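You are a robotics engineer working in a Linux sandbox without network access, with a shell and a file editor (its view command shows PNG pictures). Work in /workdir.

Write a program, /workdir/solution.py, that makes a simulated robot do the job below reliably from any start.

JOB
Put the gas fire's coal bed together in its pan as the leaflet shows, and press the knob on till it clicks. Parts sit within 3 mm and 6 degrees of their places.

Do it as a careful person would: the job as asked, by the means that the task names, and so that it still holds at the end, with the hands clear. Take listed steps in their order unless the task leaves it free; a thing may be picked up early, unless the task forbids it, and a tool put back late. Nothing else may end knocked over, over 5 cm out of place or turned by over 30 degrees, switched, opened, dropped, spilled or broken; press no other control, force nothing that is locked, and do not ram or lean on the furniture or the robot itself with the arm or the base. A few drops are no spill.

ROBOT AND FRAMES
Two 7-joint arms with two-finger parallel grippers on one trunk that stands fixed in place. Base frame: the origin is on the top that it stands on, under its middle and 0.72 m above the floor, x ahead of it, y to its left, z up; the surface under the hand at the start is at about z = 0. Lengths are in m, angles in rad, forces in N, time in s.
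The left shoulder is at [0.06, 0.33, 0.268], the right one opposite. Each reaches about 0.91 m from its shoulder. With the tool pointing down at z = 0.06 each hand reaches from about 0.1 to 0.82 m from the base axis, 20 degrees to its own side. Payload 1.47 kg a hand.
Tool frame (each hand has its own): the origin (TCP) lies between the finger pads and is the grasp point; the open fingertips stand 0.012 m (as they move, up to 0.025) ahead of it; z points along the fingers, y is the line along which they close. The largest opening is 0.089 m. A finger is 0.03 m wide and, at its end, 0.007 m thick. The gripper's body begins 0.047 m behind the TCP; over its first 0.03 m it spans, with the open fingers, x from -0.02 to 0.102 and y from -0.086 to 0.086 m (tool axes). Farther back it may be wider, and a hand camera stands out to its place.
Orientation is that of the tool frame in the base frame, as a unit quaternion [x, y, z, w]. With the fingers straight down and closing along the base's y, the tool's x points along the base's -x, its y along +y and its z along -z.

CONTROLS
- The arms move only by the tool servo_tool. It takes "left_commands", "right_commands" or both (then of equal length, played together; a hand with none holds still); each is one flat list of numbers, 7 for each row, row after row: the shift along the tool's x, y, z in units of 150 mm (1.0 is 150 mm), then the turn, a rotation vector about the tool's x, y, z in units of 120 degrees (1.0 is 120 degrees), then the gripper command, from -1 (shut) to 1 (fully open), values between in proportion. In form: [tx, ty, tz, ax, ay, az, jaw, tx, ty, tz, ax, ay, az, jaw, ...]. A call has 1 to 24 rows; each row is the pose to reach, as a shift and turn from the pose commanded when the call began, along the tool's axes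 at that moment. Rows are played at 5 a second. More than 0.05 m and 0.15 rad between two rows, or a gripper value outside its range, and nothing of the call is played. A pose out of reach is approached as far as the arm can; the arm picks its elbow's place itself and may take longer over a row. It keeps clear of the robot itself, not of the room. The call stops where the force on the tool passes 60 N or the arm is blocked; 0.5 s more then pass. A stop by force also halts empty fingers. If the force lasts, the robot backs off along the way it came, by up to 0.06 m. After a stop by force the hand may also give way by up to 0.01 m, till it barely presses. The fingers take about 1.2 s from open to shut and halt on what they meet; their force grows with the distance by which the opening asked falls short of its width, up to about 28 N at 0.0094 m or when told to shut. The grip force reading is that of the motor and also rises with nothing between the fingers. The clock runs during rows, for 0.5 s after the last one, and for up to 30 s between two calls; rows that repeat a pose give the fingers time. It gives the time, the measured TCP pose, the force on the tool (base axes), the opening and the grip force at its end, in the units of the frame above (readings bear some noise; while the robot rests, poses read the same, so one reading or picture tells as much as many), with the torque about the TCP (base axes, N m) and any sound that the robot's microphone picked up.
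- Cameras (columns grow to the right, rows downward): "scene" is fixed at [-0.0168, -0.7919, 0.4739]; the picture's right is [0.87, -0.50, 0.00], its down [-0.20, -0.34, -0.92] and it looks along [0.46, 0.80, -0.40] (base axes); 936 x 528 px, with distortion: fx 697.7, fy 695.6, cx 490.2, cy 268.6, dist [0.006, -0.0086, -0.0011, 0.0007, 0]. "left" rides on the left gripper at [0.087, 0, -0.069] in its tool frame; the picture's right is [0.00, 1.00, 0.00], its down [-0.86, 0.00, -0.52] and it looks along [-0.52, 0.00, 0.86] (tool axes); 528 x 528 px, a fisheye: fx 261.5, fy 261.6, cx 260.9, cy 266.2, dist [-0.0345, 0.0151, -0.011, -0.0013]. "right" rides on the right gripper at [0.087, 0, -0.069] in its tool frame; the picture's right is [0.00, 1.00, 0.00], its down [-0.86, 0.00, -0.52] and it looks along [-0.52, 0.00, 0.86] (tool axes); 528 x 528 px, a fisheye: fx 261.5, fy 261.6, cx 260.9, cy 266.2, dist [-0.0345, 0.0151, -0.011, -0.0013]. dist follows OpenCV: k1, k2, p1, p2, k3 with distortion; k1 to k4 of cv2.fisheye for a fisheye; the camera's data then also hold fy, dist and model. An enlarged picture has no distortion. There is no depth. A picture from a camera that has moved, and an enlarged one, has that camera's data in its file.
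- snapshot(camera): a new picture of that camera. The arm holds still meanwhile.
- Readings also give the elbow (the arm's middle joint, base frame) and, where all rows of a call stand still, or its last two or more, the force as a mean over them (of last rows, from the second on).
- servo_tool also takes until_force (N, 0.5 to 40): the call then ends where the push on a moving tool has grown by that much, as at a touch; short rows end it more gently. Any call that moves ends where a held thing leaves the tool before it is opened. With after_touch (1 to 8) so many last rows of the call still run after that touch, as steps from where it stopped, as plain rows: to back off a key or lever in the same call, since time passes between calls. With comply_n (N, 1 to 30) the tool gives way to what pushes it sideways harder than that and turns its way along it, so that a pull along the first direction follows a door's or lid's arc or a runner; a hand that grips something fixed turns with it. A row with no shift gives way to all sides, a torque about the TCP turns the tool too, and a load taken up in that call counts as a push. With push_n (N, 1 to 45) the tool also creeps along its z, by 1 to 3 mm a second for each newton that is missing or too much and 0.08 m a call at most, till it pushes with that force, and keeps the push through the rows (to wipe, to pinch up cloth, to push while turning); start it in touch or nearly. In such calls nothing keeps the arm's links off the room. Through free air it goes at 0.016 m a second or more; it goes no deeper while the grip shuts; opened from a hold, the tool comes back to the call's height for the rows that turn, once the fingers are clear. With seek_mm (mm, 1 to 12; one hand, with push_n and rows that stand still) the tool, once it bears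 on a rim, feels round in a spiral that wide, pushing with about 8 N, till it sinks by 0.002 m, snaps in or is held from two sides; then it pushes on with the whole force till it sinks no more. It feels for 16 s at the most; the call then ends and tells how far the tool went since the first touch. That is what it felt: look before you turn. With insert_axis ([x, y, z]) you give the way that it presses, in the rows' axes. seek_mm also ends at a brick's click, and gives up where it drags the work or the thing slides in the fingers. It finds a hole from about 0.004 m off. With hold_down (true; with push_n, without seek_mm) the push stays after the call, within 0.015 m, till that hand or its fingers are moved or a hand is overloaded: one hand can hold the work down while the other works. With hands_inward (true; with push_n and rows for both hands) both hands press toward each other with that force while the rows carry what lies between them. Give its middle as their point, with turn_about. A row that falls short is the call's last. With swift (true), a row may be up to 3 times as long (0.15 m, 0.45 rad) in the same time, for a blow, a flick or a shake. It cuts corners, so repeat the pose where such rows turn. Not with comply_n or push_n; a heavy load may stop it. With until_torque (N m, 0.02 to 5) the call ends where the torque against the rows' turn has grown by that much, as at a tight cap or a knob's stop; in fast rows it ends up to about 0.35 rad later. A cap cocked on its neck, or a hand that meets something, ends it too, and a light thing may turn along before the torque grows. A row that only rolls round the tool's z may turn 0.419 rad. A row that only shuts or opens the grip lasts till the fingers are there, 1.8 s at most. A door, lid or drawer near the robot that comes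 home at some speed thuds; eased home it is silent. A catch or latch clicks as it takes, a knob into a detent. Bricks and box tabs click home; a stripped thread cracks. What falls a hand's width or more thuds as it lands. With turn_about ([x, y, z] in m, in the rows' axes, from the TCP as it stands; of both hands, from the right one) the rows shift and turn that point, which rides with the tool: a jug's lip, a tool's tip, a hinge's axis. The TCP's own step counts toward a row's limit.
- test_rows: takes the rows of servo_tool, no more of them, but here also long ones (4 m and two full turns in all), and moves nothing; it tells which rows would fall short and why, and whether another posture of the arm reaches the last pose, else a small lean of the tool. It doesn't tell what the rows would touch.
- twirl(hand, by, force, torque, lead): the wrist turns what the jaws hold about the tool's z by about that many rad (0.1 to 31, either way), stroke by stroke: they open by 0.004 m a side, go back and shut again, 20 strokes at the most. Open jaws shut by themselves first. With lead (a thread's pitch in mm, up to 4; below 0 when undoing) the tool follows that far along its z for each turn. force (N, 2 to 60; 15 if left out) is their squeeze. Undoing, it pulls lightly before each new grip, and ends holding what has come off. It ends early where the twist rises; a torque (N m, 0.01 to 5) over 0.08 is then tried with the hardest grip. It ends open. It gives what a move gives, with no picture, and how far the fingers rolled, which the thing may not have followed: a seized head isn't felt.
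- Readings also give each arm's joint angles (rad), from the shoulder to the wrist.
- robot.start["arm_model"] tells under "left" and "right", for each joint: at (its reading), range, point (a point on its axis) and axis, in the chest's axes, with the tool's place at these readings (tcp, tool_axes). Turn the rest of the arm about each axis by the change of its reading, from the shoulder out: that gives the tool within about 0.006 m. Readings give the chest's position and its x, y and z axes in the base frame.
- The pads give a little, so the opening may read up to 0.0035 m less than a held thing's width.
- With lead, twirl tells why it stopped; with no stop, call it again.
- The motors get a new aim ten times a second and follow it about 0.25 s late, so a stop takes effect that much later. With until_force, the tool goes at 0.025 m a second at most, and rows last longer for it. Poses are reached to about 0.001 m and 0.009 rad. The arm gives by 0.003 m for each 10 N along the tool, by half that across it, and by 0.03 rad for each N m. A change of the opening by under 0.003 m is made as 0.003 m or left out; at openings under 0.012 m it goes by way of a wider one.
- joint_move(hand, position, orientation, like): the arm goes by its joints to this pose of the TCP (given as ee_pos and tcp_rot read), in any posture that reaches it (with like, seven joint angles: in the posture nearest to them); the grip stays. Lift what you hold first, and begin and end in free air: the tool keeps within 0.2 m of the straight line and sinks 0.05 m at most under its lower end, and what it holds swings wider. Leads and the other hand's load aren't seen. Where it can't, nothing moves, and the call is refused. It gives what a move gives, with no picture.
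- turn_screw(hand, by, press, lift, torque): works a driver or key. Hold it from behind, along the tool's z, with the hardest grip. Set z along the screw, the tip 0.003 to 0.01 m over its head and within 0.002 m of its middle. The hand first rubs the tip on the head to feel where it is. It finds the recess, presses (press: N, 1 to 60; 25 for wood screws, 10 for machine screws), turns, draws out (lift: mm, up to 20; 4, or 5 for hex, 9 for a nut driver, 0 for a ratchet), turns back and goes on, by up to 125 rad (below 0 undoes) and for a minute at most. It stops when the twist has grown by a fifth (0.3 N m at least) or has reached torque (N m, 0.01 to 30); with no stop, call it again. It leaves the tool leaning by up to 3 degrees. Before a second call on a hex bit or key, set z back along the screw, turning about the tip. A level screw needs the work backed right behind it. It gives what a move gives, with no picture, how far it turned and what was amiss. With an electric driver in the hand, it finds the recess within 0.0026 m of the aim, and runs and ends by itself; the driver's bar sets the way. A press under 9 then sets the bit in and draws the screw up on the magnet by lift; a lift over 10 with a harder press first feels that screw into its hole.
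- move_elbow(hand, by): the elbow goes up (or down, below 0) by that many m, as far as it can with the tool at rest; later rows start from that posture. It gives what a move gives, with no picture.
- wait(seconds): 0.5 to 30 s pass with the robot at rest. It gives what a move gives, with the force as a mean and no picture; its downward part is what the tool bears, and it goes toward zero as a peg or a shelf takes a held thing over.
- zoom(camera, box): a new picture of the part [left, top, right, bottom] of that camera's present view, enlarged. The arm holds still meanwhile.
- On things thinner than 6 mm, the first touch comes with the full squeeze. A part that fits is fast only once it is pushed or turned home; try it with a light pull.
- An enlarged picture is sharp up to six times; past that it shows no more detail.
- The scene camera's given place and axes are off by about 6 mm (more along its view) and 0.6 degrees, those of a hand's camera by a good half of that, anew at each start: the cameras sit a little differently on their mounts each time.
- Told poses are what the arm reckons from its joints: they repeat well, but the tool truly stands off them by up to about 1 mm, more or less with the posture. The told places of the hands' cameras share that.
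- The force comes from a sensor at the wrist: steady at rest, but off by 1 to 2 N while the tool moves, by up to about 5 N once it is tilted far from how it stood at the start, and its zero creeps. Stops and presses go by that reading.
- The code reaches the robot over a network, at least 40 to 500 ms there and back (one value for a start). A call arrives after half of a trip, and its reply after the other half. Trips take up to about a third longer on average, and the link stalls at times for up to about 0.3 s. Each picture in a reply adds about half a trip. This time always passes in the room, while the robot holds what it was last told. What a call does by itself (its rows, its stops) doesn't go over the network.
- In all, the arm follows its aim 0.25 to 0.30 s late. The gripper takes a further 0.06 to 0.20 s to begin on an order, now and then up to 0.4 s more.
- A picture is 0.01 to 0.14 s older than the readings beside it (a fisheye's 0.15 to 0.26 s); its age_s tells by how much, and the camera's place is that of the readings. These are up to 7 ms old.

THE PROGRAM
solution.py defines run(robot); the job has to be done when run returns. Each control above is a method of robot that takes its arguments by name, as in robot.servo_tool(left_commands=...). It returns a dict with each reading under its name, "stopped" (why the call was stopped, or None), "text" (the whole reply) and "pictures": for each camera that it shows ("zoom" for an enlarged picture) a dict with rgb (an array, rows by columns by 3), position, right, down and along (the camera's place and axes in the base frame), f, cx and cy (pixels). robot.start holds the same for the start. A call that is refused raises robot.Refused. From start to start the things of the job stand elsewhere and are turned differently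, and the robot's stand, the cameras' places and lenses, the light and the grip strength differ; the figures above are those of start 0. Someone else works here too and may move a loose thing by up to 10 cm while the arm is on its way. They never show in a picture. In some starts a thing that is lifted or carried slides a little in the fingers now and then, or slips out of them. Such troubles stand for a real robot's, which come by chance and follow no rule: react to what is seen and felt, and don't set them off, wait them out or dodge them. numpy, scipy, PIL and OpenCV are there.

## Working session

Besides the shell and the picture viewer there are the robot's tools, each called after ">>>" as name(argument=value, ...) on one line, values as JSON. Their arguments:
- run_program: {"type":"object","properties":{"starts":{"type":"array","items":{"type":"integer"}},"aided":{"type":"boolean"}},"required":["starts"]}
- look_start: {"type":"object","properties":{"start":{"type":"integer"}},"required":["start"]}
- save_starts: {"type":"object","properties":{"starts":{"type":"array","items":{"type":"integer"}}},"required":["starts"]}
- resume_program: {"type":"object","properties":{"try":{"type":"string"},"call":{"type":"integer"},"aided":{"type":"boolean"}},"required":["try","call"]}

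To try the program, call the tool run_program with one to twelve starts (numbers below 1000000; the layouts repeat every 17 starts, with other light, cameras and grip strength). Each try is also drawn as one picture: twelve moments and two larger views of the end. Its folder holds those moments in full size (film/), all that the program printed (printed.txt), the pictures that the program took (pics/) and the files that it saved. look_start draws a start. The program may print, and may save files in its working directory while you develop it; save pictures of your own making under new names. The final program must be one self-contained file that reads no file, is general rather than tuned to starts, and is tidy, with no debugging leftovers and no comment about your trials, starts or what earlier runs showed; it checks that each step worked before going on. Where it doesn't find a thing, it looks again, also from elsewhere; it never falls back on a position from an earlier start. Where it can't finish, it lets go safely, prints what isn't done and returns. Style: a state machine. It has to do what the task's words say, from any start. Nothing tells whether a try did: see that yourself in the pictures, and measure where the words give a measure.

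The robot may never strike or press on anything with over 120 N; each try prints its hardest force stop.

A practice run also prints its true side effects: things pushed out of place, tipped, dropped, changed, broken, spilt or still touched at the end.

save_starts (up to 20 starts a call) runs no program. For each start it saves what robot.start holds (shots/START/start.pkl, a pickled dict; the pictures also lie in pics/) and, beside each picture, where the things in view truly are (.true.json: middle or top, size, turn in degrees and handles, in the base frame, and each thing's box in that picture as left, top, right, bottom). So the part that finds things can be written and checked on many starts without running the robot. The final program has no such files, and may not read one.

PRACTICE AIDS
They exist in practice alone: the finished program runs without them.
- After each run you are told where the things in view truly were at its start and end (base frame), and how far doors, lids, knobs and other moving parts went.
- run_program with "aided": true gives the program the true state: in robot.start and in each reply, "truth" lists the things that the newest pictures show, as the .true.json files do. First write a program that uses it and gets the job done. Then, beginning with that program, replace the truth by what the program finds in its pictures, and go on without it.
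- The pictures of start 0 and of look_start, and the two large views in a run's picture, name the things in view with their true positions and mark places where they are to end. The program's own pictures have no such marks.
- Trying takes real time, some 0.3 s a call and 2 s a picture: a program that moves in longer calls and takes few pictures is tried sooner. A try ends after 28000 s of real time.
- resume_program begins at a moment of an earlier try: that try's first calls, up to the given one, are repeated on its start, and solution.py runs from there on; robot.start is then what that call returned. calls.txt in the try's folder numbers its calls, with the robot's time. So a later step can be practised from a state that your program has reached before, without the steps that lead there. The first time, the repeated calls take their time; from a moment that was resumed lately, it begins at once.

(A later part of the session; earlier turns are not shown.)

```bash
cd /workdir && cat src/g_scene.py src/h_job.py
```

```text
# ---------------------------------------------------------------- what is known, and looking for the rest

SURE, FAIR, FAINT = 0.55, 0.42, 0.25
LOOSE = np.array([8, 8, 8, 120, 120, 150]) * MM
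SURVEY = [(0.36, bearing, -1.3) for bearing in (0.75, 0.0, -0.75)]
WIDER_SURVEY = [(0.25, bearing, 0.0) for bearing in (-1.1, 0.0, 1.1)] + [(0.46, bearing, 0.0) for bearing in (0.5, -0.4)]


class Scene:
    """The things found so far, and the moves of the arms that serve to look at them."""

    def __init__(self, arms):
        self.arms = arms
        self.robot_parts = [Thing(COLUMN, pose((*arm.shoulder[:2], 0))) for arm in arms] + [Thing(MAST, pose())]
        self.things, self.seated, self.ruled_out = [], [], []
        self.pan, self.table, self.ground = None, 0.0, None
        self.active = arms[0]

    def of_kind(self, kind):
        return [thing for thing in self.things if thing.kind is kind]

    def others(self, thing):
        return [other for other in self.things + self.robot_parts if other is not thing]

    def shift_pan(self, where):
        for thing in self.seated:
            thing.pose = where @ inv(self.pan.pose) @ thing.pose
        self.pan.pose = where

    # -- moving about

    def travel(self, arm, end, held=None, in_hand=None):
        """Go to a pose round all known things. Tells whether the tool got there."""
        points = whole_hand(max(arm.opening, arm.order if held is None else 0.0))
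        if held:
            points = np.vstack([points, apply(in_hand, held.kind.shape.edges[::3, :3])])
        for poses in itertools.islice(route(arm, arm.aim, end, points, self.others(held)), 6):
            if arm.can_follow(poses):
                return arm.play(poses)
        return False

    def park(self, arm):
        if apart(arm.aim, arm.parked)[0] > 0.01 and not self.travel(arm, arm.parked):
            arm.move(raised(arm.aim, max(0.0, arm.parked[2, 3] - arm.aim[2, 3])))
        strange = np.abs(np.array(arm.read("joint angles")) - PARKED_JOINTS).max() > 1.2
        if (strange or apart(arm.aim, arm.parked)[0] > 0.01) and arm.aim[2, 3] > 0.3:
            arm.unwind()

    def use(self, arm):
        """Make room for an arm."""
        for other in self.arms:
            if other is not arm:
                self.park(other)
        self.active = arm

    def look_at(self, target, distance, heading=None):
        """A view down on a point by the handier arm, or None."""
        def bother(arm):
            return np.linalg.norm(target[:2] - arm.shoulder[:2]) + (0.0 if arm is self.active else 0.35)

        for arm in sorted(self.arms, key=bother):
            for T in viewpoints(arm, target, distance, self.others(None), heading)[:3]:
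                self.use(arm)
                if self.travel(arm, T):
                    return arm.look()
        return None

    def survey(self, arm, stations):
        self.use(arm)
        arm.order = FULL_OPENING
        poses = [arm.placed([radius, arm.side * bearing, 0.34, 0, 0, arm.side * twist])
                 for radius, bearing, twist in stations]
        return [arm.look() for T in poses if self.travel(arm, T)]

    # -- finding

    def within_reach(self, points):
        ok = np.zeros(len(points), bool)
        for arm in self.arms:
            ok |= np.linalg.norm(points[:, :2] - arm.shoulder[:2], axis=1) < 0.72
        return ok & (points[:, 0] > -0.05)

    def on_ground(self, views, thing):
        """From 0 to 1: how far the top round a thing looks like the top that the pan stands on."""
        if self.ground is None or thing.kind is LEAFLET or self.pan.gap(thing.middle[None]) < thing.kind.radius:
            return 1.0
        colours = colours_around(views, thing, self.table)
        return min(1.0, 0.3 + 2 * likeness(colours, [self.ground]).mean()) if len(colours) else 0.5

    def guesses(self, views, kind, rests, near=None):
        """Things of a kind that the views seem to show besides the known ones, the likeliest first."""
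        known = self.others(None)

        def free(points):
            ok = self.within_reach(points)
            if near is not None:
                ok &= np.linalg.norm(points[:, :2] - near[:2], axis=1) < 0.2
            for other in known:
                ok &= other.kind.shape.depth_of(apply(inv(other.pose), points)) < 0.002
            return ok

        spread = RESTING if self.pan else RESTING * (1, 1, 5, 1, 1, 1)
        seeds = [refine([view], guess, known, spread) for view in views for rest in rests
                 for guess in overhead_of(view, self.table).candidates(kind, raised(rest, self.table), free, 4)]
        seeds.sort(key=lambda thing: -thing.score)
        if kind in HOLDERS:
            holder, places = HOLDERS[kind]
            seeds = [Thing(kind, thing.pose @ place) for thing in self.of_kind(holder) for place in places] + seeds
        tried, found = [], []
        for seed in seeds:
            showing = [view for view in views if in_sight(view, seed)]
            if showing and len(tried) < 10 and not any(alike(seed, other) for other in tried + self.ruled_out):
                tried.append(seed)
                thing = refine(showing, seed, known, spread, (6, 3, 1.5))
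                thing.score *= self.on_ground(showing, thing)
                if thing.score > FAINT and not any(collide(thing, other) for other in known):
                    found.append(thing)
        return sorted(found, key=lambda thing: -thing.score)

    def closer(self, guess):
        """A thing as two near views from different sides show it."""
        views = []
        for turn in (1.0, -1.0):
            bearing = self.active.polar(guess.pose)[1]
            views += filter(None, [self.look_at(guess.middle, 0.07 + guess.kind.radius, bearing + turn)])
        if not views:
            return guess
        starts = spun(guess, 18 if guess.kind is COAL else 2)
        thing = best_of(views, starts, self.others(guess), RESTING, (10, 5, 3, 1.5))
        thing.score *= self.on_ground(views, thing)
        return thing

    def find(self, kind, views, near=None):
        """Look for one more thing of a kind in these views, and from close by where they leave doubt."""
        for guess in self.guesses(views, kind, rests_of(kind), near)[:2]:
            thing = guess if guess.score > SURE or kind in (PAN, LEAFLET) else self.closer(guess)
            if thing.score > FAIR and not any(collide(thing, other) for other in self.others(None)):
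                self.things.append(thing)
                return thing
            self.ruled_out.append(guess)
        return None

    def hunt(self, kind, near=None):
        """Look for a thing of a kind afresh: round a point if one is given, then all over the table."""
        self.ruled_out = []
        if near is not None:
            target = np.r_[near[:2], self.table]
            bearing = self.active.polar(pose(target))[1]
            views = [view for turn in (0.9, -0.9) if (view := self.look_at(target, 0.22, bearing + turn))]
            if thing := self.find(kind, views, near):
                return thing
        for stations in (SURVEY, WIDER_SURVEY):
            for arm in sorted(self.arms, key=lambda arm: arm is not self.active):
                if thing := self.find(kind, self.survey(arm, stations)):
                    return thing
        return None

    def calibrate(self, arm):
        """Look at the pan from three sides to learn how the hand's camera sits. Gives the views, or None."""
        self.use(arm)
        radius, bearing = arm.polar(self.pan.pose)[:2]
        views = []
        for twist, tilt_x, tilt_y, distance in ((-1.5, -0.3, 0, 0.27), (1.5, 0.3, 0, 0.27), (0, 0, -0.25, 0.19)):
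            over = arm.placed([radius, bearing, self.table, tilt_x, tilt_y, twist]) @ pose((-0.04, 0, -distance))
            polar = arm.polar(over)
            polar[0] = max(polar[0], 0.2)
            while polar[0] > 0.2 and (arm.stretch(arm.placed(polar)) > ARM_LONGEST - 0.04 or clearance(
                    apply(arm.placed(polar), whole_hand(FULL_OPENING)), self.others(None)) < CLEAR):
                polar[0] -= 0.01
            if self.travel(arm, arm.placed(polar)):
                views.append(arm.look())
        if len(views) < 2:
            return None
        mount, pan = calibrate(views, self.pan, self.others(self.pan))
        if pan.score < SURE:
            return None
        arm.mount, self.pan.pose, self.table = mount, pan.pose, pan.pose[2, 3]
        self.ground = (np.median(colours_around(views, pan, self.table), axis=0), (0.45, 0.15, 0.05))
        return views

    # -- checking

    def recheck(self, view, thing):
        """Bring a thing's pose up to date from a near view. Tells whether it is still about there."""
        tilted = lean_of(thing.pose) > 0.03
        starts = [thing] + (spun(thing)[1:] if thing.kind is COAL and not tilted else [])
        seen = best_of([view], starts, self.others(thing), RESTING * (0.5, 0.5, 1, 1, 1, 0.5))
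        if seen.score > FAIR:
            thing.pose = seen.pose
        return seen.score > FAIR


def overhead_of(view, table):
    return Overhead(view, table)


def rests_of(kind):
    """The ways in which a thing may lie, with the table's top at height 0."""
    return [pose((0, 0, 0.008 if kind in HOLDERS else 0.0))]


# ---------------------------------------------------------------- the job

MOST_ATTEMPTS = 10
IN_HAND = np.array([3, 1, 8, 15, 70, 15]) * MM
PAN_DRIFT = np.array([2, 2, 1.5, 2, 2, 8]) * MM


def sighted_in_hand(view, kind, expected, others):
    """A held part as the view shows it; it may have slid down or tipped between the pads."""
    to_base = view.tool
    screens = screens_for(view, Thing(kind, to_base @ expected), others)[:1]
    back = inv(view.camera) @ to_base
    spread = IN_HAND if kind.turns else IN_HAND * (0.7, 1, 1, 3, 1, 8)
    sighting = Sighting(view, kind.shape, lambda x: back @ nudged(expected, x, np.zeros(3)), screens)
    fits = [Fit([sighting], spread, (5, 3, 1.5, 1.5), (0, 0, down, 0, pitch, 0))
            for down in (0, 0.005, 0.01, 0.016, 0.024) for pitch in (0, -0.07, 0.07)]
    fit = max(fits, key=lambda f: f.score - 0.01 * np.sum((f.x / spread) ** 2))
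    part = Thing(kind, to_base @ nudged(expected, fit.x, np.zeros(3)))
    part.score = fit.score * min(1.0, 1.6 * paint_match(view, part, screens)[0])
    return part


class Job:
    """The state machine. Each state is a method that gives the next one, or None at the end."""

    def __init__(self, robot):
        readings = dict(robot.start)
        self.arms = [Arm(robot, readings, name) for name in ("left", "right")]
        self.scene = Scene(self.arms)
        self.views = []
        self.placed = [None] * len(STEPS)
        self.step, self.attempts = 0, collections.Counter()
        self.move, self.in_hand, self.misses = None, None, 0
        self.clicked = False
        self.trouble = ""

    def run(self):
        state = self.start
        while state:
            state = state()

    def fail(self, trouble):
        self.trouble = trouble
        return self.finish

    # -- getting to know the table

    def start(self):
        for arm in self.arms:
            arm.move(raised(arm.aim, max(0.0, 0.33 - arm.aim[2, 3])))
        for arm in sorted(self.arms, key=lambda arm: -arm.side * arm.polar(arm.aim)[1]):
            self.scene.park(arm)
        return self.find_pan

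    def find_pan(self):
        scene = self.scene
        self.views = [view for arm in self.arms for view in scene.survey(arm, SURVEY)]
        guesses = [guess for view in self.views for guess in scene.guesses([view], PAN, rests_of(PAN))]
        best = max(guesses, key=lambda thing: thing.score, default=None)
        if best and best.score > FAIR:
            scene.things.append(best)
        scene.pan = scene.things[0] if scene.things else scene.hunt(PAN)
        if not scene.pan:
            return self.fail("the pan was not found")
        scene.find(LEAFLET, self.views) or scene.hunt(LEAFLET)
        return self.calibrate

    def calibrate(self):
        for arm in self.arms[::-1]:
            views = self.scene.calibrate(arm) or self.scene.calibrate(arm)
            if not views:
                return self.fail(f"the {arm.name} camera got no good view of the pan")
            self.views += views
        return self.take_stock

    def take_stock(self):
        scene = self.scene
        for leaflet in scene.of_kind(LEAFLET):
            leaflet.pose = refine([v for v in self.views if in_sight(v, leaflet)] or self.views, leaflet, []).pose
        parts = [kind for kind, _ in STEPS]
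        missing = [kind for kind in [RACK, STAND] + parts if not scene.find(kind, self.views)]
        for kind in missing:
            if kind in parts:
                scene.hunt(kind)
        return self.choose

    # -- one part after the other

    def choose(self):
        scene = self.scene
        if all(self.placed):
            return self.press if not self.clicked else self.inspect
        self.step = self.placed.index(None)
        kind, seat = STEPS[self.step]
        self.attempts[self.step] += 1
        if self.attempts[self.step] > MOST_ATTEMPTS:
            return self.fail(f"the {kind.name} would not go into its place")
        loose = [thing for thing in scene.of_kind(kind) if thing not in scene.seated]
        if not loose:
            return self.choose if scene.hunt(kind) else self.fail(f"no {kind.name} was found")
        moves = [move for thing in loose for arm in self.arms
                 for move in seat_moves(arm, thing, scene.pan.pose @ seat, scene.others(thing), scene.table)]
        for move in sorted(moves, key=lambda move: move.cost)[:24]:
            scene.use(move.arm)
            if self.feasible(move):
                self.move = move._replace(place=inv(scene.pan.pose) @ move.place)
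                return self.approach
        return self.fail(f"there is no way to take the {kind.name} to its place")

    def feasible(self, move):
        arm, scene, hand = move.arm, self.scene, whole_hand(move.opening)
        pick, place = move.thing.pose @ move.grip, move.place @ move.grip
        there = next(route(arm, arm.aim, raised(pick, LOOK_HEIGHT), hand, scene.others(None)), None)
        over = next(route(arm, raised(pick, 0.04), raised(place, 0.05), hand, scene.others(move.thing)), None)
        return there and over and arm.can_follow(there[::3] + [there[-1], pick] + over[::3] + [over[-1], place])

    def approach(self):
        _, thing, arm, grip, arm.order, _ = self.move
        expected = Thing(thing.kind, thing.pose)
        if not self.scene.travel(arm, raised(thing.pose @ grip, LOOK_HEIGHT)):
            self.scene.park(arm)
            return self.choose
        if not self.scene.recheck(arm.look(), thing):
            return self.look_again
        same = apart(expected.pose, thing.pose)
        return self.grasp if same[0] < 0.006 and same[1] < 0.12 else self.choose

    def look_again(self):
        thing = self.move.thing
        self.scene.things.remove(thing)
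        if not self.scene.hunt(thing.kind, thing.middle):
            return self.fail(f"the {thing.kind.name} was not found again")
        return self.choose

    def grasp(self):
        _, thing, arm, grip, _, _ = self.move
        pick, expected = thing.pose @ grip, Thing(thing.kind, thing.pose)
        arm.move(raised(pick, LOOK_HEIGHT - 0.01))
        there = arm.move(pick, 0.005, until_force=10) and self.scene.recheck(arm.look(), thing)
        if there and alike(thing, expected, 0.004, 0.08):
            arm.grip(0.0)
            self.in_hand = inv(grip)
            if self.holding():
                return self.lift
            arm.grip(self.move.opening)
        arm.move(raised(arm.aim, LOOK_HEIGHT), 0.02)
        return self.choose if there else self.look_again

    def holding(self):
        return abs(self.move.arm.opening - self.move.thing.kind.width) < 0.0055

    def watch_part(self):
        """Look at the held part. Gives the view, or None if the part is no longer in the fingers."""
        _, thing, arm, _, _, _ = self.move
        view = arm.look()
        if not self.holding():
            return None
        part = sighted_in_hand(view, thing.kind, self.in_hand, [])
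        if part.score > FAINT:
            self.in_hand = inv(view.tool) @ part.pose
        thing.pose, thing.score = view.tool @ self.in_hand, part.score
        return view

    def lift(self):
        arm = self.move.arm
        arm.move(raised(arm.aim, 0.04), 0.02)
        self.misses = 0
        return self.carry if self.watch_part() else self.lost

    def seated_tool(self, height=0.0):
        """The tool's pose with the held part so far above its seat."""
        return raised(self.scene.pan.pose @ self.move.place @ inv(self.in_hand), height)

    def carry(self):
        _, thing, arm, _, _, _ = self.move
        for _ in range(2):
            if self.scene.travel(arm, self.seated_tool(thing.kind.depth + 0.03), thing, self.in_hand):
                return self.align
            if not self.watch_part():
                return self.lost
        return self.fail(f"the {thing.kind.name} could not be carried to its place")

    def align(self):
        _, thing, arm, _, _, _ = self.move
        for _ in range(4):
            view = self.watch_part()
            if not view:
                return self.lost
            pan = refine([view], self.scene.pan, self.scene.others(self.scene.pan), PAN_DRIFT, (4, 2, 1.5))
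            if pan.score > FAINT:
                self.scene.shift_pan(pan.pose)
            hover = self.seated_tool(thing.kind.depth + HOVER)
            distance, angle = apart(hover, arm.tool)
            arm.move(hover, 0.01)
            if distance < 0.002 and angle < 0.02:
                break
        return self.insert

    def insert(self):
        _, thing, arm, _, _, _ = self.move
        arm.move(self.seated_tool(-0.006), 0.003, until_force=8)
        if not self.holding():
            return self.lost
        short = arm.tool[2, 3] - self.seated_tool()[2, 3]
        self.short = short
        if short < 0.5 * thing.kind.depth:
            return self.release
        self.misses += 1
        if self.misses > 2:
            return self.release
        if self.misses == 2:
            return self.feel_in
        arm.move(raised(arm.aim, HOVER), 0.01)
        return self.align

    def feel_in(self):
        _, thing, arm, _, _, _ = self.move
        down = (-UP @ arm.aim[:3, :3]).tolist()
        arm.play([arm.aim] * 4, push_n=10, seek_mm=5, insert_axis=down)
        if not self.holding():
            return self.lost
        if arm.tool[2, 3] - self.seated_tool()[2, 3] < 0.5 * thing.kind.depth:
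            return self.release
        arm.move(raised(arm.aim, HOVER), 0.01)
        return self.align

    def release(self):
        _, thing, arm, _, _, _ = self.move
        thing.pose = arm.tool @ self.in_hand
        arm.grip(thing.kind.width + ROOM_TO_RELEASE)
        arm.move(raised(arm.aim, LOOK_HEIGHT), 0.02)
        return self.check

    def check(self):
        scene, thing = self.scene, self.move.thing
        seat = scene.pan.pose @ self.move.place
        if not self.sits(thing, seat):
            return self.choose if thing.score > FAIR else self.look_again
        self.placed[self.step] = thing
        scene.seated.append(thing)
        return self.choose

    def sits(self, thing, seat):
        """Look whether a part is in its seat, and note where it is."""
        scene, views = self.scene, []
        heading = yaw_of(scene.active.aim)
        for turn in (0.8, -0.8):
            view = scene.look_at(apply(seat, thing.kind.middle), 0.06 + 0.7 * thing.kind.radius, heading + turn)
            if not view:
                continue
            views.append(view)
            before = scene.pan.pose
            pan = refine(views, scene.pan, scene.others(scene.pan), PAN_DRIFT, (4, 2, 1.5))
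            if pan.score > FAINT:
                scene.shift_pan(pan.pose)
            seat = scene.pan.pose @ inv(before) @ seat
            inside = refine(views, Thing(thing.kind, seat), scene.others(thing), IN_SEAT, (3, 2, 1.5))
            starts = [thing, inside] + [Thing(thing.kind, raised(seat, h * thing.kind.depth)) for h in (0.5, 1)]
            free = best_of(views, starts, scene.others(thing), LOOSE * 0.6, (6, 3, 2, 1.5))
            self.info = (round(inside.score, 2), round(free.score, 2), ((inv(seat) @ free.pose)[:3, 3] / MM).round(1),
                         round(math.degrees(turned_from(free, seat)), 1), len(views))
            if inside.score > max(FAIR, 0.9 * free.score) and apart(inside.pose, seat)[0] < 0.003:
                thing.pose, thing.score = inside.pose, inside.score
                return True
            thing.pose, thing.score = free.pose, free.score
        return False

    def lost(self):
        _, thing, arm, _, _, _ = self.move
        thing.pose = arm.tool @ self.in_hand
        arm.grip(self.move.opening)
        arm.move(raised(arm.aim, LOOK_HEIGHT), 0.02)
        return self.look_again

    def press(self):
        scene, knob = self.scene, self.placed[-1]
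        self.attempts["press"] += 1
        if self.attempts["press"] > 3:
            return self.fail("the knob did not click")
        top = apply(knob.pose, (0, 0, KNOB.shape.corners[:, 2].max()))
        poses = [(arm, tool_pose(top, heading, lean) @ pose((0, 0, -fingertip(0.0))), lean)
                 for arm in self.arms for heading in np.radians(ALL_ROUND) for lean in (0.0, 0.2)]
        costs = [arm.strain(T) + 20 * lean + (arm is not scene.active) + crowding(T, 0.0, scene.others(knob), scene.table)
                 for arm, T, lean in poses]
        for i in np.argsort(costs)[:4]:
            arm, T, _ = poses[i]
            scene.use(arm)
            arm.order = 0.0
            if costs[i] < math.inf and scene.travel(arm, raised(T, 0.02)):
                arm.grip(0.0)
                arm.move(raised(T, -0.008), 0.003, until_force=6)
                arm.play([arm.aim] * 15, push_n=45)
                arm.move(raised(T, 0.04), 0.02)
                break
        self.clicked = "snap" in " ".join(scene.active.heard)
        return self.choose

    def inspect(self):
        return self.finish

    def finish(self):
        for arm in sorted(self.arms, key=lambda arm: arm is not self.scene.active):
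            self.scene.park(arm)
        undone = [kind.name for (kind, _), thing in zip(STEPS, self.placed) if not thing]
        if self.trouble:
            print(f"Not finished: {self.trouble}. Not in place: {', '.join(undone) or 'nothing'}.")
        else:
            print("The coal bed is laid and the knob has clicked on.")
        return None


IN_SEAT = np.array([1.5, 1.5, 0.5, 4, 4, 20]) * MM
```

```bash
cd /workdir && cat devlog.py rep.py plan_dev.py bench.py dev.py; ls runs
```

```text
import pickle as _pickle, time as _time, traceback as _tb
np.set_printoptions(precision=2,suppress=True,linewidth=200)
_F=open("dev.txt","w")
def say(*a): print(*a,file=_F,flush=True)
KINDS={k.name:k for k in (PAN,RACK,STAND,PLAQUE,SUPPORT,CHEEK,FRET,COAL,KNOB)}; KINDS["gas fire leaflet"]=LEAFLET
class Spy:
    def __init__(s, robot):
        s.r=robot; s.start=robot.start; s.Refused=robot.Refused; s.n=0; s.log=[]; s.tag=""; s.job=None
        s.st={k:v for k,v in robot.start.items() if k not in("pictures","arm_model","text")}; s.truth=robot.start.get("truth") or []; s.low={}
    def __getattr__(s, name):
        f=getattr(s.r,name)
        def g(**kw):
            s.n+=1
            try: r=f(**kw)
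            except s.Refused as e: say("      REFUSED",name,s.n,str(e)[:200]); raise
            if name=="test_rows" and "fall short" in r["text"]: say("      test_rows",s.n,r["text"][:160].replace("\n"," "))
            if name=="joint_move": say("      joint_move",kw["hand"],s.n,r["stopped"])
            pass
            if name not in("snapshot","zoom","test_rows"):
                s.st.update({k:v for k,v in r.items() if k not in("pictures","text","truth")})
                if r.get("heard"): say("      HEARD",r["heard"],"call",s.n)
                if r.get("stopped") and "as much as was asked" not in r["stopped"]: say("      STOPPED call",s.n,r["stopped"][:100])
                for h in("left","right"):
                    if h+"_elbow" in r and r[h+"_elbow"][2]<s.low.get(h,(9,))[0]: s.low[h]=(r[h+"_elbow"][2],s.n)
            if r.get("pictures"):
                s.truth=r.get("truth") or []; j=s.job
                k=list(r["pictures"])[0]
                s.log.append(dict(n=s.n,tag=s.tag,cam=kw.get("camera"),key=k,st=dict(s.st),truth=s.truth,pic={a:b for a,b in r["pictures"][k].items() if a!="rgb"},
                    things=[(t.kind.name,t.pose.copy(),t in j.scene.seated,j.move is not None and t is j.move.thing) for t in j.scene.things],mounts={a.name:a.mount for a in j.arms},in_hand=j.in_hand,table=j.scene.table,ground=j.scene.ground))
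            return r
        return g
    def off(s,t):
        ts=[x for x in s.truth if KINDS.get(x["name"]) is t.kind]
        if not ts: return ""
        P=apply(t.pose,t.kind.shape.corners); c=t.middle
        x=min(ts,key=lambda x:np.linalg.norm(c-x["centre"])); e=(c-x["centre"])*1000
        if t.kind is COAL: e=(apply(t.pose,(0,0,0.021))-x["centre"])*1000
        return "err %s tilt %.0f/%s dyaw %.0f"%(e.round(1),math.degrees(lean_of(t.pose)),x["tilt"],math.degrees(wrap(yaw_of(t.pose)-math.radians(x["yaw"]),2*math.pi/(t.kind.turns or 1))))
def _wrap(cls,name,after):
    f=getattr(cls,name)
    def g(self,*a,**k):
        r=f(self,*a,**k); after(self,r,*a,**k); return r
    setattr(cls,name,g)
def _t(t): return "%s %.2f at %s lean %.0f"%(t.kind.name,t.score,(t.middle*1000).round(),math.degrees(lean_of(t.pose))) if t else "None"
def run(robot):
    spy=Spy(robot); job=spy.job=Job(spy); t0=_time.process_time(); seq=[]
    _wrap(Scene,"guesses",lambda s,r,v,k,*a,**kw: say("    guesses",k.name,len(v),[(round(float(t.score),2),(t.middle*1000).round().astype(int).tolist()) for t in r[:3]]))
    _wrap(Scene,"closer",lambda s,r,g,*a: say("    closer",_t(r),spy.off(r)))
    _wrap(Scene,"calibrate",lambda s,r,a: say("    calib",a.name,bool(r),(a.mount[:3,3]*1000).round(1),(rotvec_of(a.mount)*1000).round(1),spy.off(s.pan)))
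    _wrap(Scene,"travel",lambda s,r,a,*x,**k: r or say("      travel failed",a.name,a.polar(a.aim),a.polar(x[0]),"call",spy.n))
    _wrap(Scene,"recheck",lambda s,r,v,t: say("    recheck",r,spy.off(t)))
    def watched(j,r):
        if r is None: say("    not held",j.move.arm.opening); return
        d=j.in_hand@j.move.grip; say("    held %.2f"%j.move.thing.score,"slid",(d[:3,3]*1000).round(1),np.degrees(rotvec_of(d)).round(1),spy.off(j.move.thing))
    _wrap(Job,"watch_part",watched)
    _wrap(Job,"sits",lambda j,r,t,seat: say("    sits",r,getattr(j,"info",None),spy.off(t)))
    try:
        state=job.start
        while state:
            name=state.__name__; m=job.move; spy.tag=name+(" "+m.thing.kind.name if m and name not in("choose","inspect") else "")
            if name not in("choose","lift","release"): say(spy.tag,"call",spy.n,"t %.0f cpu %.0f"%(spy.st["time"],_time.process_time()-t0))
            state=state(); seq.append(name)
            if name=="insert": say("    short %.1f"%(1000*getattr(job,"short",9)),"pan",spy.off(job.scene.pan))
            if name=="look_again": say("    TRUTH",[(x["centre"],x["size"],x["yaw"],x["tilt"]) for x in spy.truth if KINDS.get(x["name"]) is m.thing.kind])
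            if name=="choose" and state.__name__=="approach": m=job.move; say("CHOSE",m.thing.kind.name,m.arm.name,"cost %.1f"%m.cost,"lean %.0f"%math.degrees(lean_of(m.grip@TOOL_DOWN)),"open %.3f"%m.opening)
    except Exception: say(_tb.format_exc()); print("CRASH",_tb.format_exc()[-300:])
    finally:
        say("END",job.trouble or "ok","calls",spy.n,"pics",len(spy.log),"t %.0f cpu %.0f"%(spy.st["time"],_time.process_time()-t0),"elbows",spy.low,{k:seq.count(k) for k in("grasp","insert","feel_in","lost","look_again","press")})
        _pickle.dump(spy.log,open("log.pkl","wb"))
import sys,glob,re
for d in sorted(glob.glob('runs/'+sys.argv[1]+'*')):
    L=open(d+'/dev.txt').read().split('\n'); print('==',d[5:],re.sub(r"elbows.*?\}","",L[-2])[:170]); state=''
    for l in L[:-2]:
        if l and not l.startswith(' '): state=l
        show=any(k in l for k in('TRUTH','not held','travel failed','REFUSED','sits False','recheck False','Traceback','Error','thud','calib left False','calib right False')) or ('STOPPED' in l) or (l.startswith('    short') and float(l.split()[1])>4)
        m=re.search(r'held (\S+) slid \[(.*?)\] \[(.*?)\] err \[(.*?)\] tilt (\d+)/(\d+)',l)
        if m:
            sl=[float(x) for x in m[2].split()]; er=[float(x) for x in m[4].split()]
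            if max(map(abs,er))>3.5 or abs(int(m[5])-int(m[6]))>2 or float(m[1])<0.5 or (len(sys.argv)>2 and max(map(abs,sl))>3): show=True
        if show: print('  ',' '.join(state.split()[:3])[:22],'|',re.sub(r'np.float64|array|  +',' ',l.strip())[:170])
from dev import *
for f in sorted(glob.glob('/workdir/src/[e-g]_*.py')): exec(compile(open(f).read(),f,'exec'))
START=pickle.load(open(sorted(glob.glob('shots/*/start.pkl'))[0],'rb'))
KINDS={k.name:k for k in (PAN,RACK,STAND,PLAQUE,SUPPORT,CHEEK,FRET,COAL,KNOB,LEAFLET)}
class FakeRobot:
    Refused=ValueError
    def __init__(s,st): s.start=dict(START); s.start.update(st)
    def test_rows(s,**k): return {"text":"ok"}
def scene_of(l):
    rb=FakeRobot(l['st']); rd=dict(rb.start); arms=[Arm(rb,rd,n) for n in('left','right')]
    sc=Scene(arms); cur=None
    for name,T,seated,moving in l['things']:
        t=Thing(KINDS[name],T); sc.things.append(t)
        if seated: sc.seated.append(t)
        if moving: cur=t
        if name=='burner pan': sc.pan=t
    sc.table=l['table']
    for a in arms: a.mount=l['mounts'][a.name]
    return sc,arms,cur
from plan_dev import *
import time
def prep(d):
    R=Run(d); l0=R.log[0]; rb=FakeRobot(l0['st']); arms=[Arm(rb,dict(rb.start),n) for n in('left','right')]; sc=Scene(arms)
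    R.arms={a.name:a for a in arms}
    ls=[l for l in R.log if l['tag'] in('find_pan','calibrate')][:12]
    vs=[R.view(l) for l in ls]
    for a in arms: a.mount=mount_by_fingers([v for v in vs[:6] if v.arm is a])
    T={}
    for v in vs:
        for t in v.l['truth']:
            if t['name'] in globals()['TK']: T[(t['name'],tuple(np.round(t['centre'][:2],2)))]=Thing(TK[t['name']],from_truth(t))
    return R,sc,arms,vs,list(T.values())
TK=dict(KINDS); TK["gas fire leaflet"]=LEAFLET
import dev; dev.KINDS.update(TK)
if __name__=='__main__':
  for d in sorted(glob.glob('runs/'+sys.argv[1]+'*')):
    t0=time.time(); R,sc,arms,vs,T=prep(d); out=[]
    def judge(gs,kind):
        tr=[t for t in T if t.kind is kind]
        good=[max([g.score for g in gs if np.linalg.norm(g.middle[:2]-t.middle[:2])<(0.012 if kind is not LEAFLET else 0.04) and (kind is COAL or turned_from(g,t.pose)<0.2)],default=0) for t in tr]
        bad=max([g.score for g in gs if min([np.linalg.norm(g.middle[:2]-t.middle[:2]) for t in tr],default=1)>0.012 and not any(collide(g,t) for t in tr)],default=0)
        out.append('%s %s/%02d'%(kind.name.split()[-1][:4],','.join('%02d'%(100*x) for x in good),100*bad))
    gs=[g for v in vs[:6] for g in sc.guesses([v],PAN,rests_of(PAN))]; judge(gs,PAN)
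    sc.pan=max(gs,key=lambda g:g.score); sc.things.append(sc.pan); tp=[t for t in T if t.kind is PAN][0]; out.append(str(((sc.pan.middle-tp.middle)*1000).round().astype(int)))
    gs=sc.guesses(vs[:6],LEAFLET,rests_of(LEAFLET)); judge(gs,LEAFLET); sc.things+=[t for t in T if t.kind is LEAFLET]
    for a in arms:
        cv=[v for v in vs[6:] if v.arm is a][:3]
        if cv:
            m,p=calibrate(cv,sc.pan,sc.others(sc.pan)); a.mount=a.mount@m; sc.pan.pose=p.pose; sc.table=p.pose[2,3]; out.append('c%.2f'%p.score)
            sc.ground=(np.median(colours_around(cv,p,sc.table),axis=0),(0.45,0.15,0.05))
    for k in (RACK,STAND,PLAQUE,SUPPORT,CHEEK,FRET,COAL,KNOB):
        judge(sc.guesses(vs,k,rests_of(k)),k); 
        if k not in(RACK,STAND): sc.things+=[t for t in T if t.kind is k]
    print(d[-3:],' '.join(out),'%.0fs'%(time.time()-t0),flush=True)
import pickle,glob,sys
for f in sorted(glob.glob('/workdir/src/[a-d]_*.py')): exec(compile(open(f).read(),f,'exec'))
np.set_printoptions(precision=3,suppress=True,linewidth=170)
def tool_of(st,h): return pose(st[h+'_ee_pos'],Rotation.from_quat(st[h+'_tcp_rot']).as_rotvec())
def overlay(s,x,sc=1.0,reach=0.002):
    s.measure(x,reach)
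    im=cv2.resize(s.view.rgb[...,::-1],None,fx=sc,fy=sc,interpolation=cv2.INTER_CUBIC)
    return draw(im,s,x,sc)
def draw(im,s,x,sc=1.0):
    if len(s.edges):
        gap,tr=s.match(x,0.6*MM)
        for u,t in zip(s.uv,tr):
            cv2.circle(im,(int((u[0]+.5)*sc*16-8),int((u[1]+.5)*sc*16-8)),14,(0,255,0) if t>0.4 else (255,0,255),-1,cv2.LINE_AA,4)
    return im
def sheet(ims,n,out='v/a.png'):
    H=max(i.shape[0] for i in ims); W=max(i.shape[1] for i in ims)
    ims=[cv2.copyMakeBorder(i,0,H-i.shape[0],0,W-i.shape[1],0) for i in ims]
    while len(ims)%n: ims.append(np.zeros_like(ims[0]))
    cv2.imwrite(out,np.vstack([np.hstack(ims[i:i+n]) for i in range(0,len(ims),n)]))
def rectify(view,rel,xs,ys,res,plane=lambda X,Y:np.stack([X,Y,0*X],-1),grid=10):
    X,Y=np.meshgrid(np.arange(xs[0],xs[1],res),np.arange(ys[1],ys[0],-res))
    uv=view.project(apply(rel,plane(X,Y)*MM))
    im=view.sample(uv,view.rgb)[...,::-1].copy()
    for x in np.arange(math.ceil(xs[0]/grid)*grid,xs[1],grid):
        c=int(round((x-xs[0])/res)); cv2.putText(im,f'{x:g}',(c-8,10),0,0.35,(0,255,255))
        for y in np.arange(math.ceil(ys[0]/grid)*grid,ys[1],grid):
            cv2.drawMarker(im,(c,int(round((ys[1]-y)/res))),(0,255,255),0,5)
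    for y in np.arange(math.ceil(ys[0]/grid)*grid,ys[1],grid): cv2.putText(im,f'{y:g}',(0,int((ys[1]-y)/res)+4),0,0.35,(0,255,255))
    return im
KINDS={k.name:k for k in (PAN,RACK,STAND,PLAQUE,SUPPORT,CHEEK,FRET,COAL,KNOB)}; KINDS["gas fire leaflet"]=LEAFLET
def from_truth(t):
    k=KINDS[t["name"]]; T=flat(t["centre"][0],t["centre"][1],t["foot_top_z"][0],math.radians(t["yaw"]))
    return T@pose((0.03,0,0)) if k is PAN else T
class FakeArm:
    def __init__(s,name): s.name=name; s.mount=np.eye(4); s.grey=0
class Run:
    def __init__(s,d):
        s.d=d if d.startswith('runs') else glob.glob('runs/'+d)[0]; s.log=pickle.load(open(s.d+'/log.pkl','rb')); s.arms={h:FakeArm(h) for h in('left','right')}
        fs=[f for f in sorted(glob.glob(s.d+'/pics/*.png'),key=lambda f:int(f.split('/')[-1].split('_')[0])) if not f.split('/')[-1].startswith('000')]
        if len(fs)!=len(s.log): print('count mismatch',s.d,len(fs),len(s.log))
        for l,f in zip(s.log,fs): l['file']=f
    def view(s,l):
        if isinstance(l,int): l=s.log[l]
        pic=dict(l['pic']); pic['rgb']=cv2.imread(l['file'])[...,::-1].copy(); h=l['cam']
        v=View(pic) if h=='scene' else View(pic,s.arms[h],tool_of(l['st'],h),l['st'][h+'_grip_width'])
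        v.l=l; return v
    def views(s,tag): return [s.view(l) for l in s.log if l['tag'].startswith(tag)]
def truths(v,kind=None): return [Thing(KINDS[t['name']],from_truth(t)) for t in v.l['truth'] if t['name'] in KINDS and (kind is None or KINDS[t['name']] is kind)]
def mounted(d):
    R=Run(d); M=pickle.load(open('mounts.pkl','rb'))
    for h,a in R.arms.items(): a.mount=M.get((R.d,h),np.eye(4)); a.pan=M.get((R.d,h,'pan'))
    return R
def show(v,things,others=(),sc=2,crop=None,size=600):
    ss=[Sighting(v,t.kind.shape,lambda x,t=t:inv(v.camera)@t.pose,screens_for(v,t,[o for o in list(others)+list(things) if o is not t])) for t in things]
    for s in ss: s.measure(0,0.002)
    uv=np.vstack([s.uv for s in ss if len(s.edges)]); c=(uv.min(0)+uv.max(0))/2; h=np.ptp(uv,axis=0).max()/2+12; sc=size/2/h
    im=cv2.resize(v.rgb[...,::-1],None,fx=sc,fy=sc,interpolation=cv2.INTER_CUBIC); im=(255*(im/255.)**0.7).astype(np.uint8)
    for s in ss: draw(im,s,0,sc)
    return cv2.getRectSubPix(im,(size,size),tuple((c*sc).astype(float)))
def levelled(d):
    R=mounted(d); R.table=[t for x in R.log[:4] for t in x['truth'] if t['name']=='burner pan'][0]['foot_top_z'][0]
    for h,a in R.arms.items():
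        if a.pan is None: continue
        a.mount=shifted(a.mount,np.array([0,-0.52,0.86])*(a.pan[2,3]-R.table)); a.pan=a.pan.copy(); a.pan[2,3]=R.table
    return R
def crop(v,shape,rel,c,h,size=500):
    s=Sighting(v,shape,lambda x:rel); s.measure(0,0.002); sc=size/2/h
    im=cv2.resize(v.rgb[...,::-1],None,fx=sc,fy=sc,interpolation=cv2.INTER_CUBIC); im=(255*(im/255.)**0.55).astype(np.uint8); draw(im,s,0,sc)
    return cv2.getRectSubPix(im,(size,size),(c[0]*sc,c[1]*sc))
002_start1
003_start2
004_start15
005_start7
006_start1
006_start7
007_start7
008_start7
009_start7
010_start12
011_start12
012_start102
012_start103
012_start104
012_start105
012_start106
012_start107
012_start108
012_start109
012_start110
012_start111
012_start112
012_start113
013_start115
013_start116
014_start115
014_start117
014_start118
014_start119
014_start120
014_start121
014_start122
014_start123
014_start124
014_start125
014_start126
014_start127
015_start117
016_start7
017_start115
```

View /workdir/start0/pics/000_scene.png

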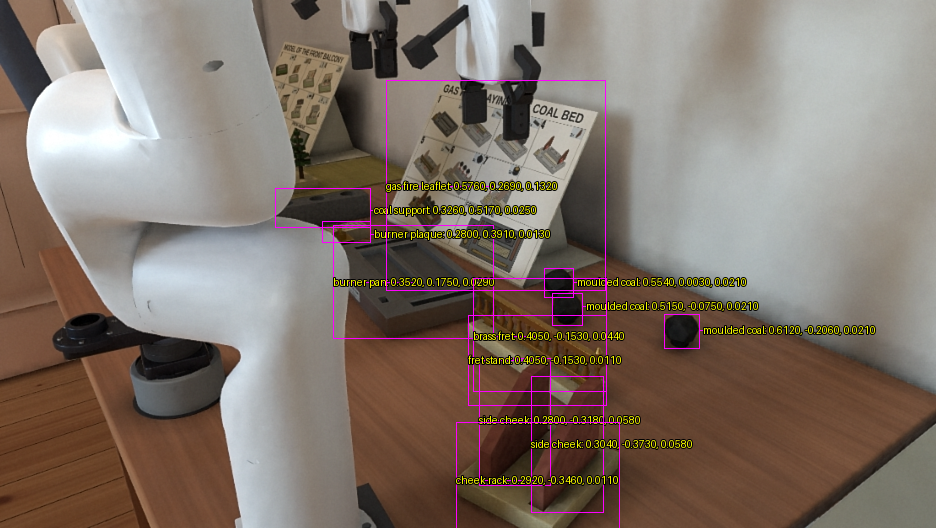

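```bash
cd /workdir && ls runs/014_start118 runs/014_start118/film | head -40; sed -n 1,90p runs/014_start118/dev.txt | cut -c1-170; tail -2 runs/014_start118/dev.txt; cat exp_head.py exp3.py
```

```text
runs/014_start118:
calls.txt
dev.txt
film
film.png
log.pkl
pics
printed.txt
solution.py

runs/014_start118/film:
00_0s.png
01_23s.png
02_44s.png
03_73s.png
04_108s.png
05_158s.png
06_197s.png
07_236s.png
08_292s.png
09_362s.png
10_434s.png
11_531s.png
start call 0 t 0 cpu 0
find_pan call 8 t 18 cpu 0
    guesses burner pan 1 [(0.81, [384, 291, 30]), (0.4, [384, 290, 30]), (0.39, [391, 343, 31])]
    guesses burner pan 1 [(0.78, [384, 285, 29]), (0.57, [377, 225, 29]), (0.49, [388, 316, 28])]
    guesses burner pan 1 [(0.73, [380, 282, 29]), (0.57, [373, 222, 29]), (0.5, [383, 310, 31])]
    guesses burner pan 1 [(0.36, [459, -848, 25]), (0.35, [459, -799, 24]), (0.33, [459, -744, 25])]
    guesses burner pan 1 [(0.25, [644, -505, 23]), (0.25, [656, -565, 24])]
    guesses burner pan 1 [(0.36, [428, 195, 29]), (0.3, [357, 206, 23]), (0.3, [452, 210, 28])]
    guesses leaflet 6 [(0.51, [626, 327, 131]), (0.32, [681, 366, 131]), (0.28, [687, 424, 132])]
calibrate call 35 t 54 cpu 6
    calib right True [-0.1 -1.2  5.8] [-1.6 -2.5 -1.4] err [ 0.7  0.4 -0.2] tilt 0/0 dyaw 0
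    calib left True [ 3.8 -1.7  9.3] [-2.5  5.6 -0.4] err [-2.4 -1.3 -1.1] tilt 0/0 dyaw 0
take_stock call 66 t 119 cpu 8
    guesses cheek rack 12 [(0.57, [194, -54, 1]), (0.44, [186, -68, 1]), (0.36, [203, -59, 0])]
    guesses fret stand 12 [(0.56, [380, -69, 2]), (0.39, [269, 539, 3]), (0.33, [379, -93, 2])]
    guesses burner plaque 12 [(0.56, [279, 533, 3]), (0.56, [279, 533, 3]), (0.32, [331, 530, 3])]
    guesses coal support 12 [(0.56, [302, 661, 16]), (0.32, [325, 676, 17]), (0.31, [261, 633, 17])]
    guesses side cheek 12 [(0.6, [209, -28, 47]), (0.59, [179, -80, 47]), (0.35, [202, -39, 48])]
    guesses side cheek 12 [(0.61, [179, -80, 47]), (0.28, [190, -90, 45])]
    guesses brass fret 12 [(0.55, [379, -69, 35]), (0.38, [380, -49, 35]), (0.3, [383, -81, 34])]
    closer brass fret 0.63 at [378. -66.  35.] lean 0 err [-1.1  3.8 -0.6] tilt 0/0 dyaw -0
    guesses moulded coal 12 [(0.45, [508, -97, 9]), (0.45, [497, 59, 11]), (0.44, [500, -7, 12])]
    closer moulded coal 0.96 at [506. -96.  10.] lean 0 err [-0.5  1.7 -2.7] tilt 0/0 dyaw -0
    guesses moulded coal 12 [(0.45, [497, 59, 11]), (0.44, [500, -7, 12]), (0.25, [132, 283, 9])]
    closer moulded coal 0.92 at [496.  60.  11.] lean 0 err [-1.2  1.8 -2.1] tilt 0/0 dyaw -0
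    guesses moulded coal 12 [(0.44, [500, -7, 12]), (0.25, [132, 283, 9])]
    closer moulded coal 0.89 at [500.  -6.  11.] lean 0 err [-0.9  1.9 -2.2] tilt 0/0 dyaw 1
    guesses valve knob 12 [(0.53, [217, 304, 4])]
    closer valve knob 0.93 at [216. 304.   3.] lean 0 err [-1.  -2.4  1. ] tilt 0/0 dyaw -38
CHOSE burner plaque left cost 4.9 lean 0 open 0.058
approach burner plaque call 110 t 225 cpu 48
    recheck True err [-0.7 -1.6 -0.3] tilt 0/0 dyaw 0
grasp burner plaque call 114 t 231 cpu 48
    recheck True err [-1.3 -0.6 -0.5] tilt 0/0 dyaw 0
    held 0.89 slid [-1.6  0.1 -0. ] [-0.1 -0.  -0.1] err [-0.8 -1.  -1.3] tilt 0/0 dyaw 0
carry burner plaque call 122 t 241 cpu 48
align burner plaque call 125 t 247 cpu 48
    held 0.92 slid [-1.4  0.5  0.5] [-0.2 -0.4 -0.1] err [-1.3  0.3 -0.9] tilt 1/0 dyaw 0
    held 0.89 slid [-1.6  0.2  0.5] [-0.2 -0.4 -0.1] err [-2.   1.1 -0.7] tilt 0/0 dyaw -0
insert burner plaque call 131 t 253 cpu 48
    short 1.0 pan err [-2.3  0.7 -1.8] tilt 0/0 dyaw 1
check burner plaque call 134 t 258 cpu 48
    sits True (np.float64(0.96), np.float64(0.96), array([-0.9, -0.2,  0.3]), 1.1, 1) err [-2.2 -0.4 -1. ] tilt 0/0 dyaw 0
CHOSE coal support left cost 6.0 lean 0 open 0.070
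approach coal support call 139 t 262 cpu 49
    recheck True err [-1.5 -1.  -0.6] tilt 0/0 dyaw -0
grasp coal support call 143 t 269 cpu 49
    recheck True err [-1.9 -0.4 -1.1] tilt 0/0 dyaw -0
    held 0.90 slid [-0.7 -0.3  0.5] [-0.2 -0.2  0.2] err [-1.7 -0.9 -1.1] tilt 0/0 dyaw 1
carry coal support call 151 t 279 cpu 49
align coal support call 154 t 286 cpu 49
    held 0.92 slid [-0.8  0.3  8. ] [-0.3 -0.2  0.2] err [-1.4  1.5 -1.8] tilt 0/0 dyaw 0
    held 0.92 slid [-0.8  0.3  7.5] [-0.4 -0.2  0.2] err [-1.4  0.6 -1.4] tilt 0/0 dyaw 0
insert coal support call 160 t 292 cpu 49
    short 8.3 pan err [-2.5  0.9 -1. ] tilt 0/0 dyaw 1
align coal support call 162 t 295 cpu 49
    held 0.92 slid [-0.6  0.1  7.4] [-0.4 -0.1  0.2] err [-1.6  0.9 -1.1] tilt 0/0 dyaw 1
    held 0.89 slid [-0.7 -0.1  7.7] [-0.4 -0.1  0.2] err [-1.1  1.5 -2. ] tilt 0/1 dyaw -0
insert coal support call 168 t 300 cpu 50
    short 8.7 pan err [-2.2  0.8 -1.1] tilt 0/0 dyaw 1
feel_in coal support call 169 t 303 cpu 50
      STOPPED call 170 stopped in row 4 (left hand): it sank and bears again, or is held from two sides; the commanded pose
check coal support call 172 t 308 cpu 50
    sits True (np.float64(0.76), np.float64(0.79), array([-0.4, -1.1, -1.4]), 1.3, 1) err [-2.2 -0.  -1.3] tilt 0/0 dyaw 0
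CHOSE side cheek left cost 3.9 lean 0 open 0.034
approach side cheek call 177 t 312 cpu 50
    recheck True err [-0.7  0.9 -0.3] tilt 0/0 dyaw -0
grasp side cheek call 181 t 317 cpu 50
    recheck True err [ 1.   0.3 -0.2] tilt 0/0 dyaw -0
    held 0.86 slid [ 0.4 -0.1  0.1] [ 0.1 -0.8 -0.1] err [-0.3  1.3 -0.5] tilt 1/0 dyaw 1
carry side cheek call 189 t 328 cpu 50
align side cheek call 191 t 332 cpu 50
    held 0.88 slid [-0.5 -0.   0.4] [-0.  -0.5 -0.2] err [-2.1 -0.1 -2.1] tilt 0/1 dyaw 1
    held 0.86 slid [-0.1  0.2  0.7] [-0.1 -0.4 -0.2] err [-1.7 -0.8 -1.2] tilt 0/0 dyaw 1
insert side cheek call 197 t 338 cpu 50
    short -1.6 pan err [-1.5 -1.1  0.1] tilt 0/0 dyaw 1
check side cheek call 200 t 344 cpu 50
    sits True (np.float64(0.63), np.float64(0.68), array([-1.1,  1.1, -0.8]), 0.7, 1) err [-1.6 -0.4 -0.5] tilt 0/0 dyaw 0
CHOSE side cheek left cost 3.9 lean 0 open 0.034
approach side cheek call 205 t 347 cpu 51
    recheck True err [0.1 0.7 0.9] tilt 0/0 dyaw -0
grasp side cheek call 209 t 353 cpu 51
    recheck True err [ 0.7  0.6 -0.2] tilt 0/0 dyaw 0
    held 0.88 slid [-1.2  0.1  1.7] [ 0.4 -0.7  0.1] err [-0.1  0.8 -1.6] tilt 1/1 dyaw 1
carry side cheek call 217 t 363 cpu 51
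      STOPPED call 219 stopped in row 5 (left hand): the held thing left the tool; the commanded pose is now the measured o
      travel failed left [ 0.42 -1.09  0.2  -0.   -0.    0.66] [ 0.39 -0.53  0.14 -0.   -0.01  0.42] call 219
    not held 0.0
lost side cheek call 221 t 367 cpu 51
look_again side cheek call 223 t 370 cpu 51
finish side cheek call 328 t 525 cpu 57
END the side cheek was not found again calls 330 pics 70 t 531 cpu 57 elbows {'left': (0.434, 65), 'right': (0.4309, 43)} {'grasp': 4, 'insert': 4, 'feel_in': 1, 'lost': 1, 'look_again': 1, 'press': 0}
import pickle as _pickle
np.set_printoptions(precision=2,suppress=True,linewidth=200)
def run(robot):
    rd=dict(robot.start); L,R=[Arm(robot,rd,n) for n in("left","right")]
    k=[t for t in robot.snapshot(camera="left")["truth"] if t["name"]=="valve knob"]
    p=np.array([*KP,-0.004]); L.order=0.054
    b=L.polar(pose(p))[1]; print(L.polar(pose(p)),L.shoulder,L.read("joint angles"))
    for lean in (25,32,40,-30,-45,-60):
        out=[]
        for dh in (-60,-30,-15,0,15,30,60):
            T=tool_pose(p+UP*(0.005+0.015*abs(math.sin(math.radians(lean)))),b+math.radians(dh)+(math.pi if lean<0 else 0),math.radians(lean))@pose((0,0,-0.024))
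            pre=T@pose((0,0,-0.07)); a,e=L.polar(L.aim),L.polar(pre); o=e.copy(); o[0]=0.27; o[2]=0.2; a2=a.copy(); a2[2]=0.25
            ps=L.sweep([a,a2,o,e]); ps=[ps[i] for i in np.unique(np.linspace(0,len(ps)-1,20).round().astype(int))]+[T@pose((0,0,-d)) for d in (0.05,0.03,0.015,0)]
            try: t=robot.test_rows(**L.rows(ps))["text"]
            except robot.Refused as ex: t="row ref "+str(ex)[:20]
            import re
            out.append("ok" if "every" in t else "%s:%s"%(re.search(r"row (\w+)",t)[1],(re.search(r"\(row \d+: (.*?);",t) or "??")[1][-14:]))
        print(lean,out)
```

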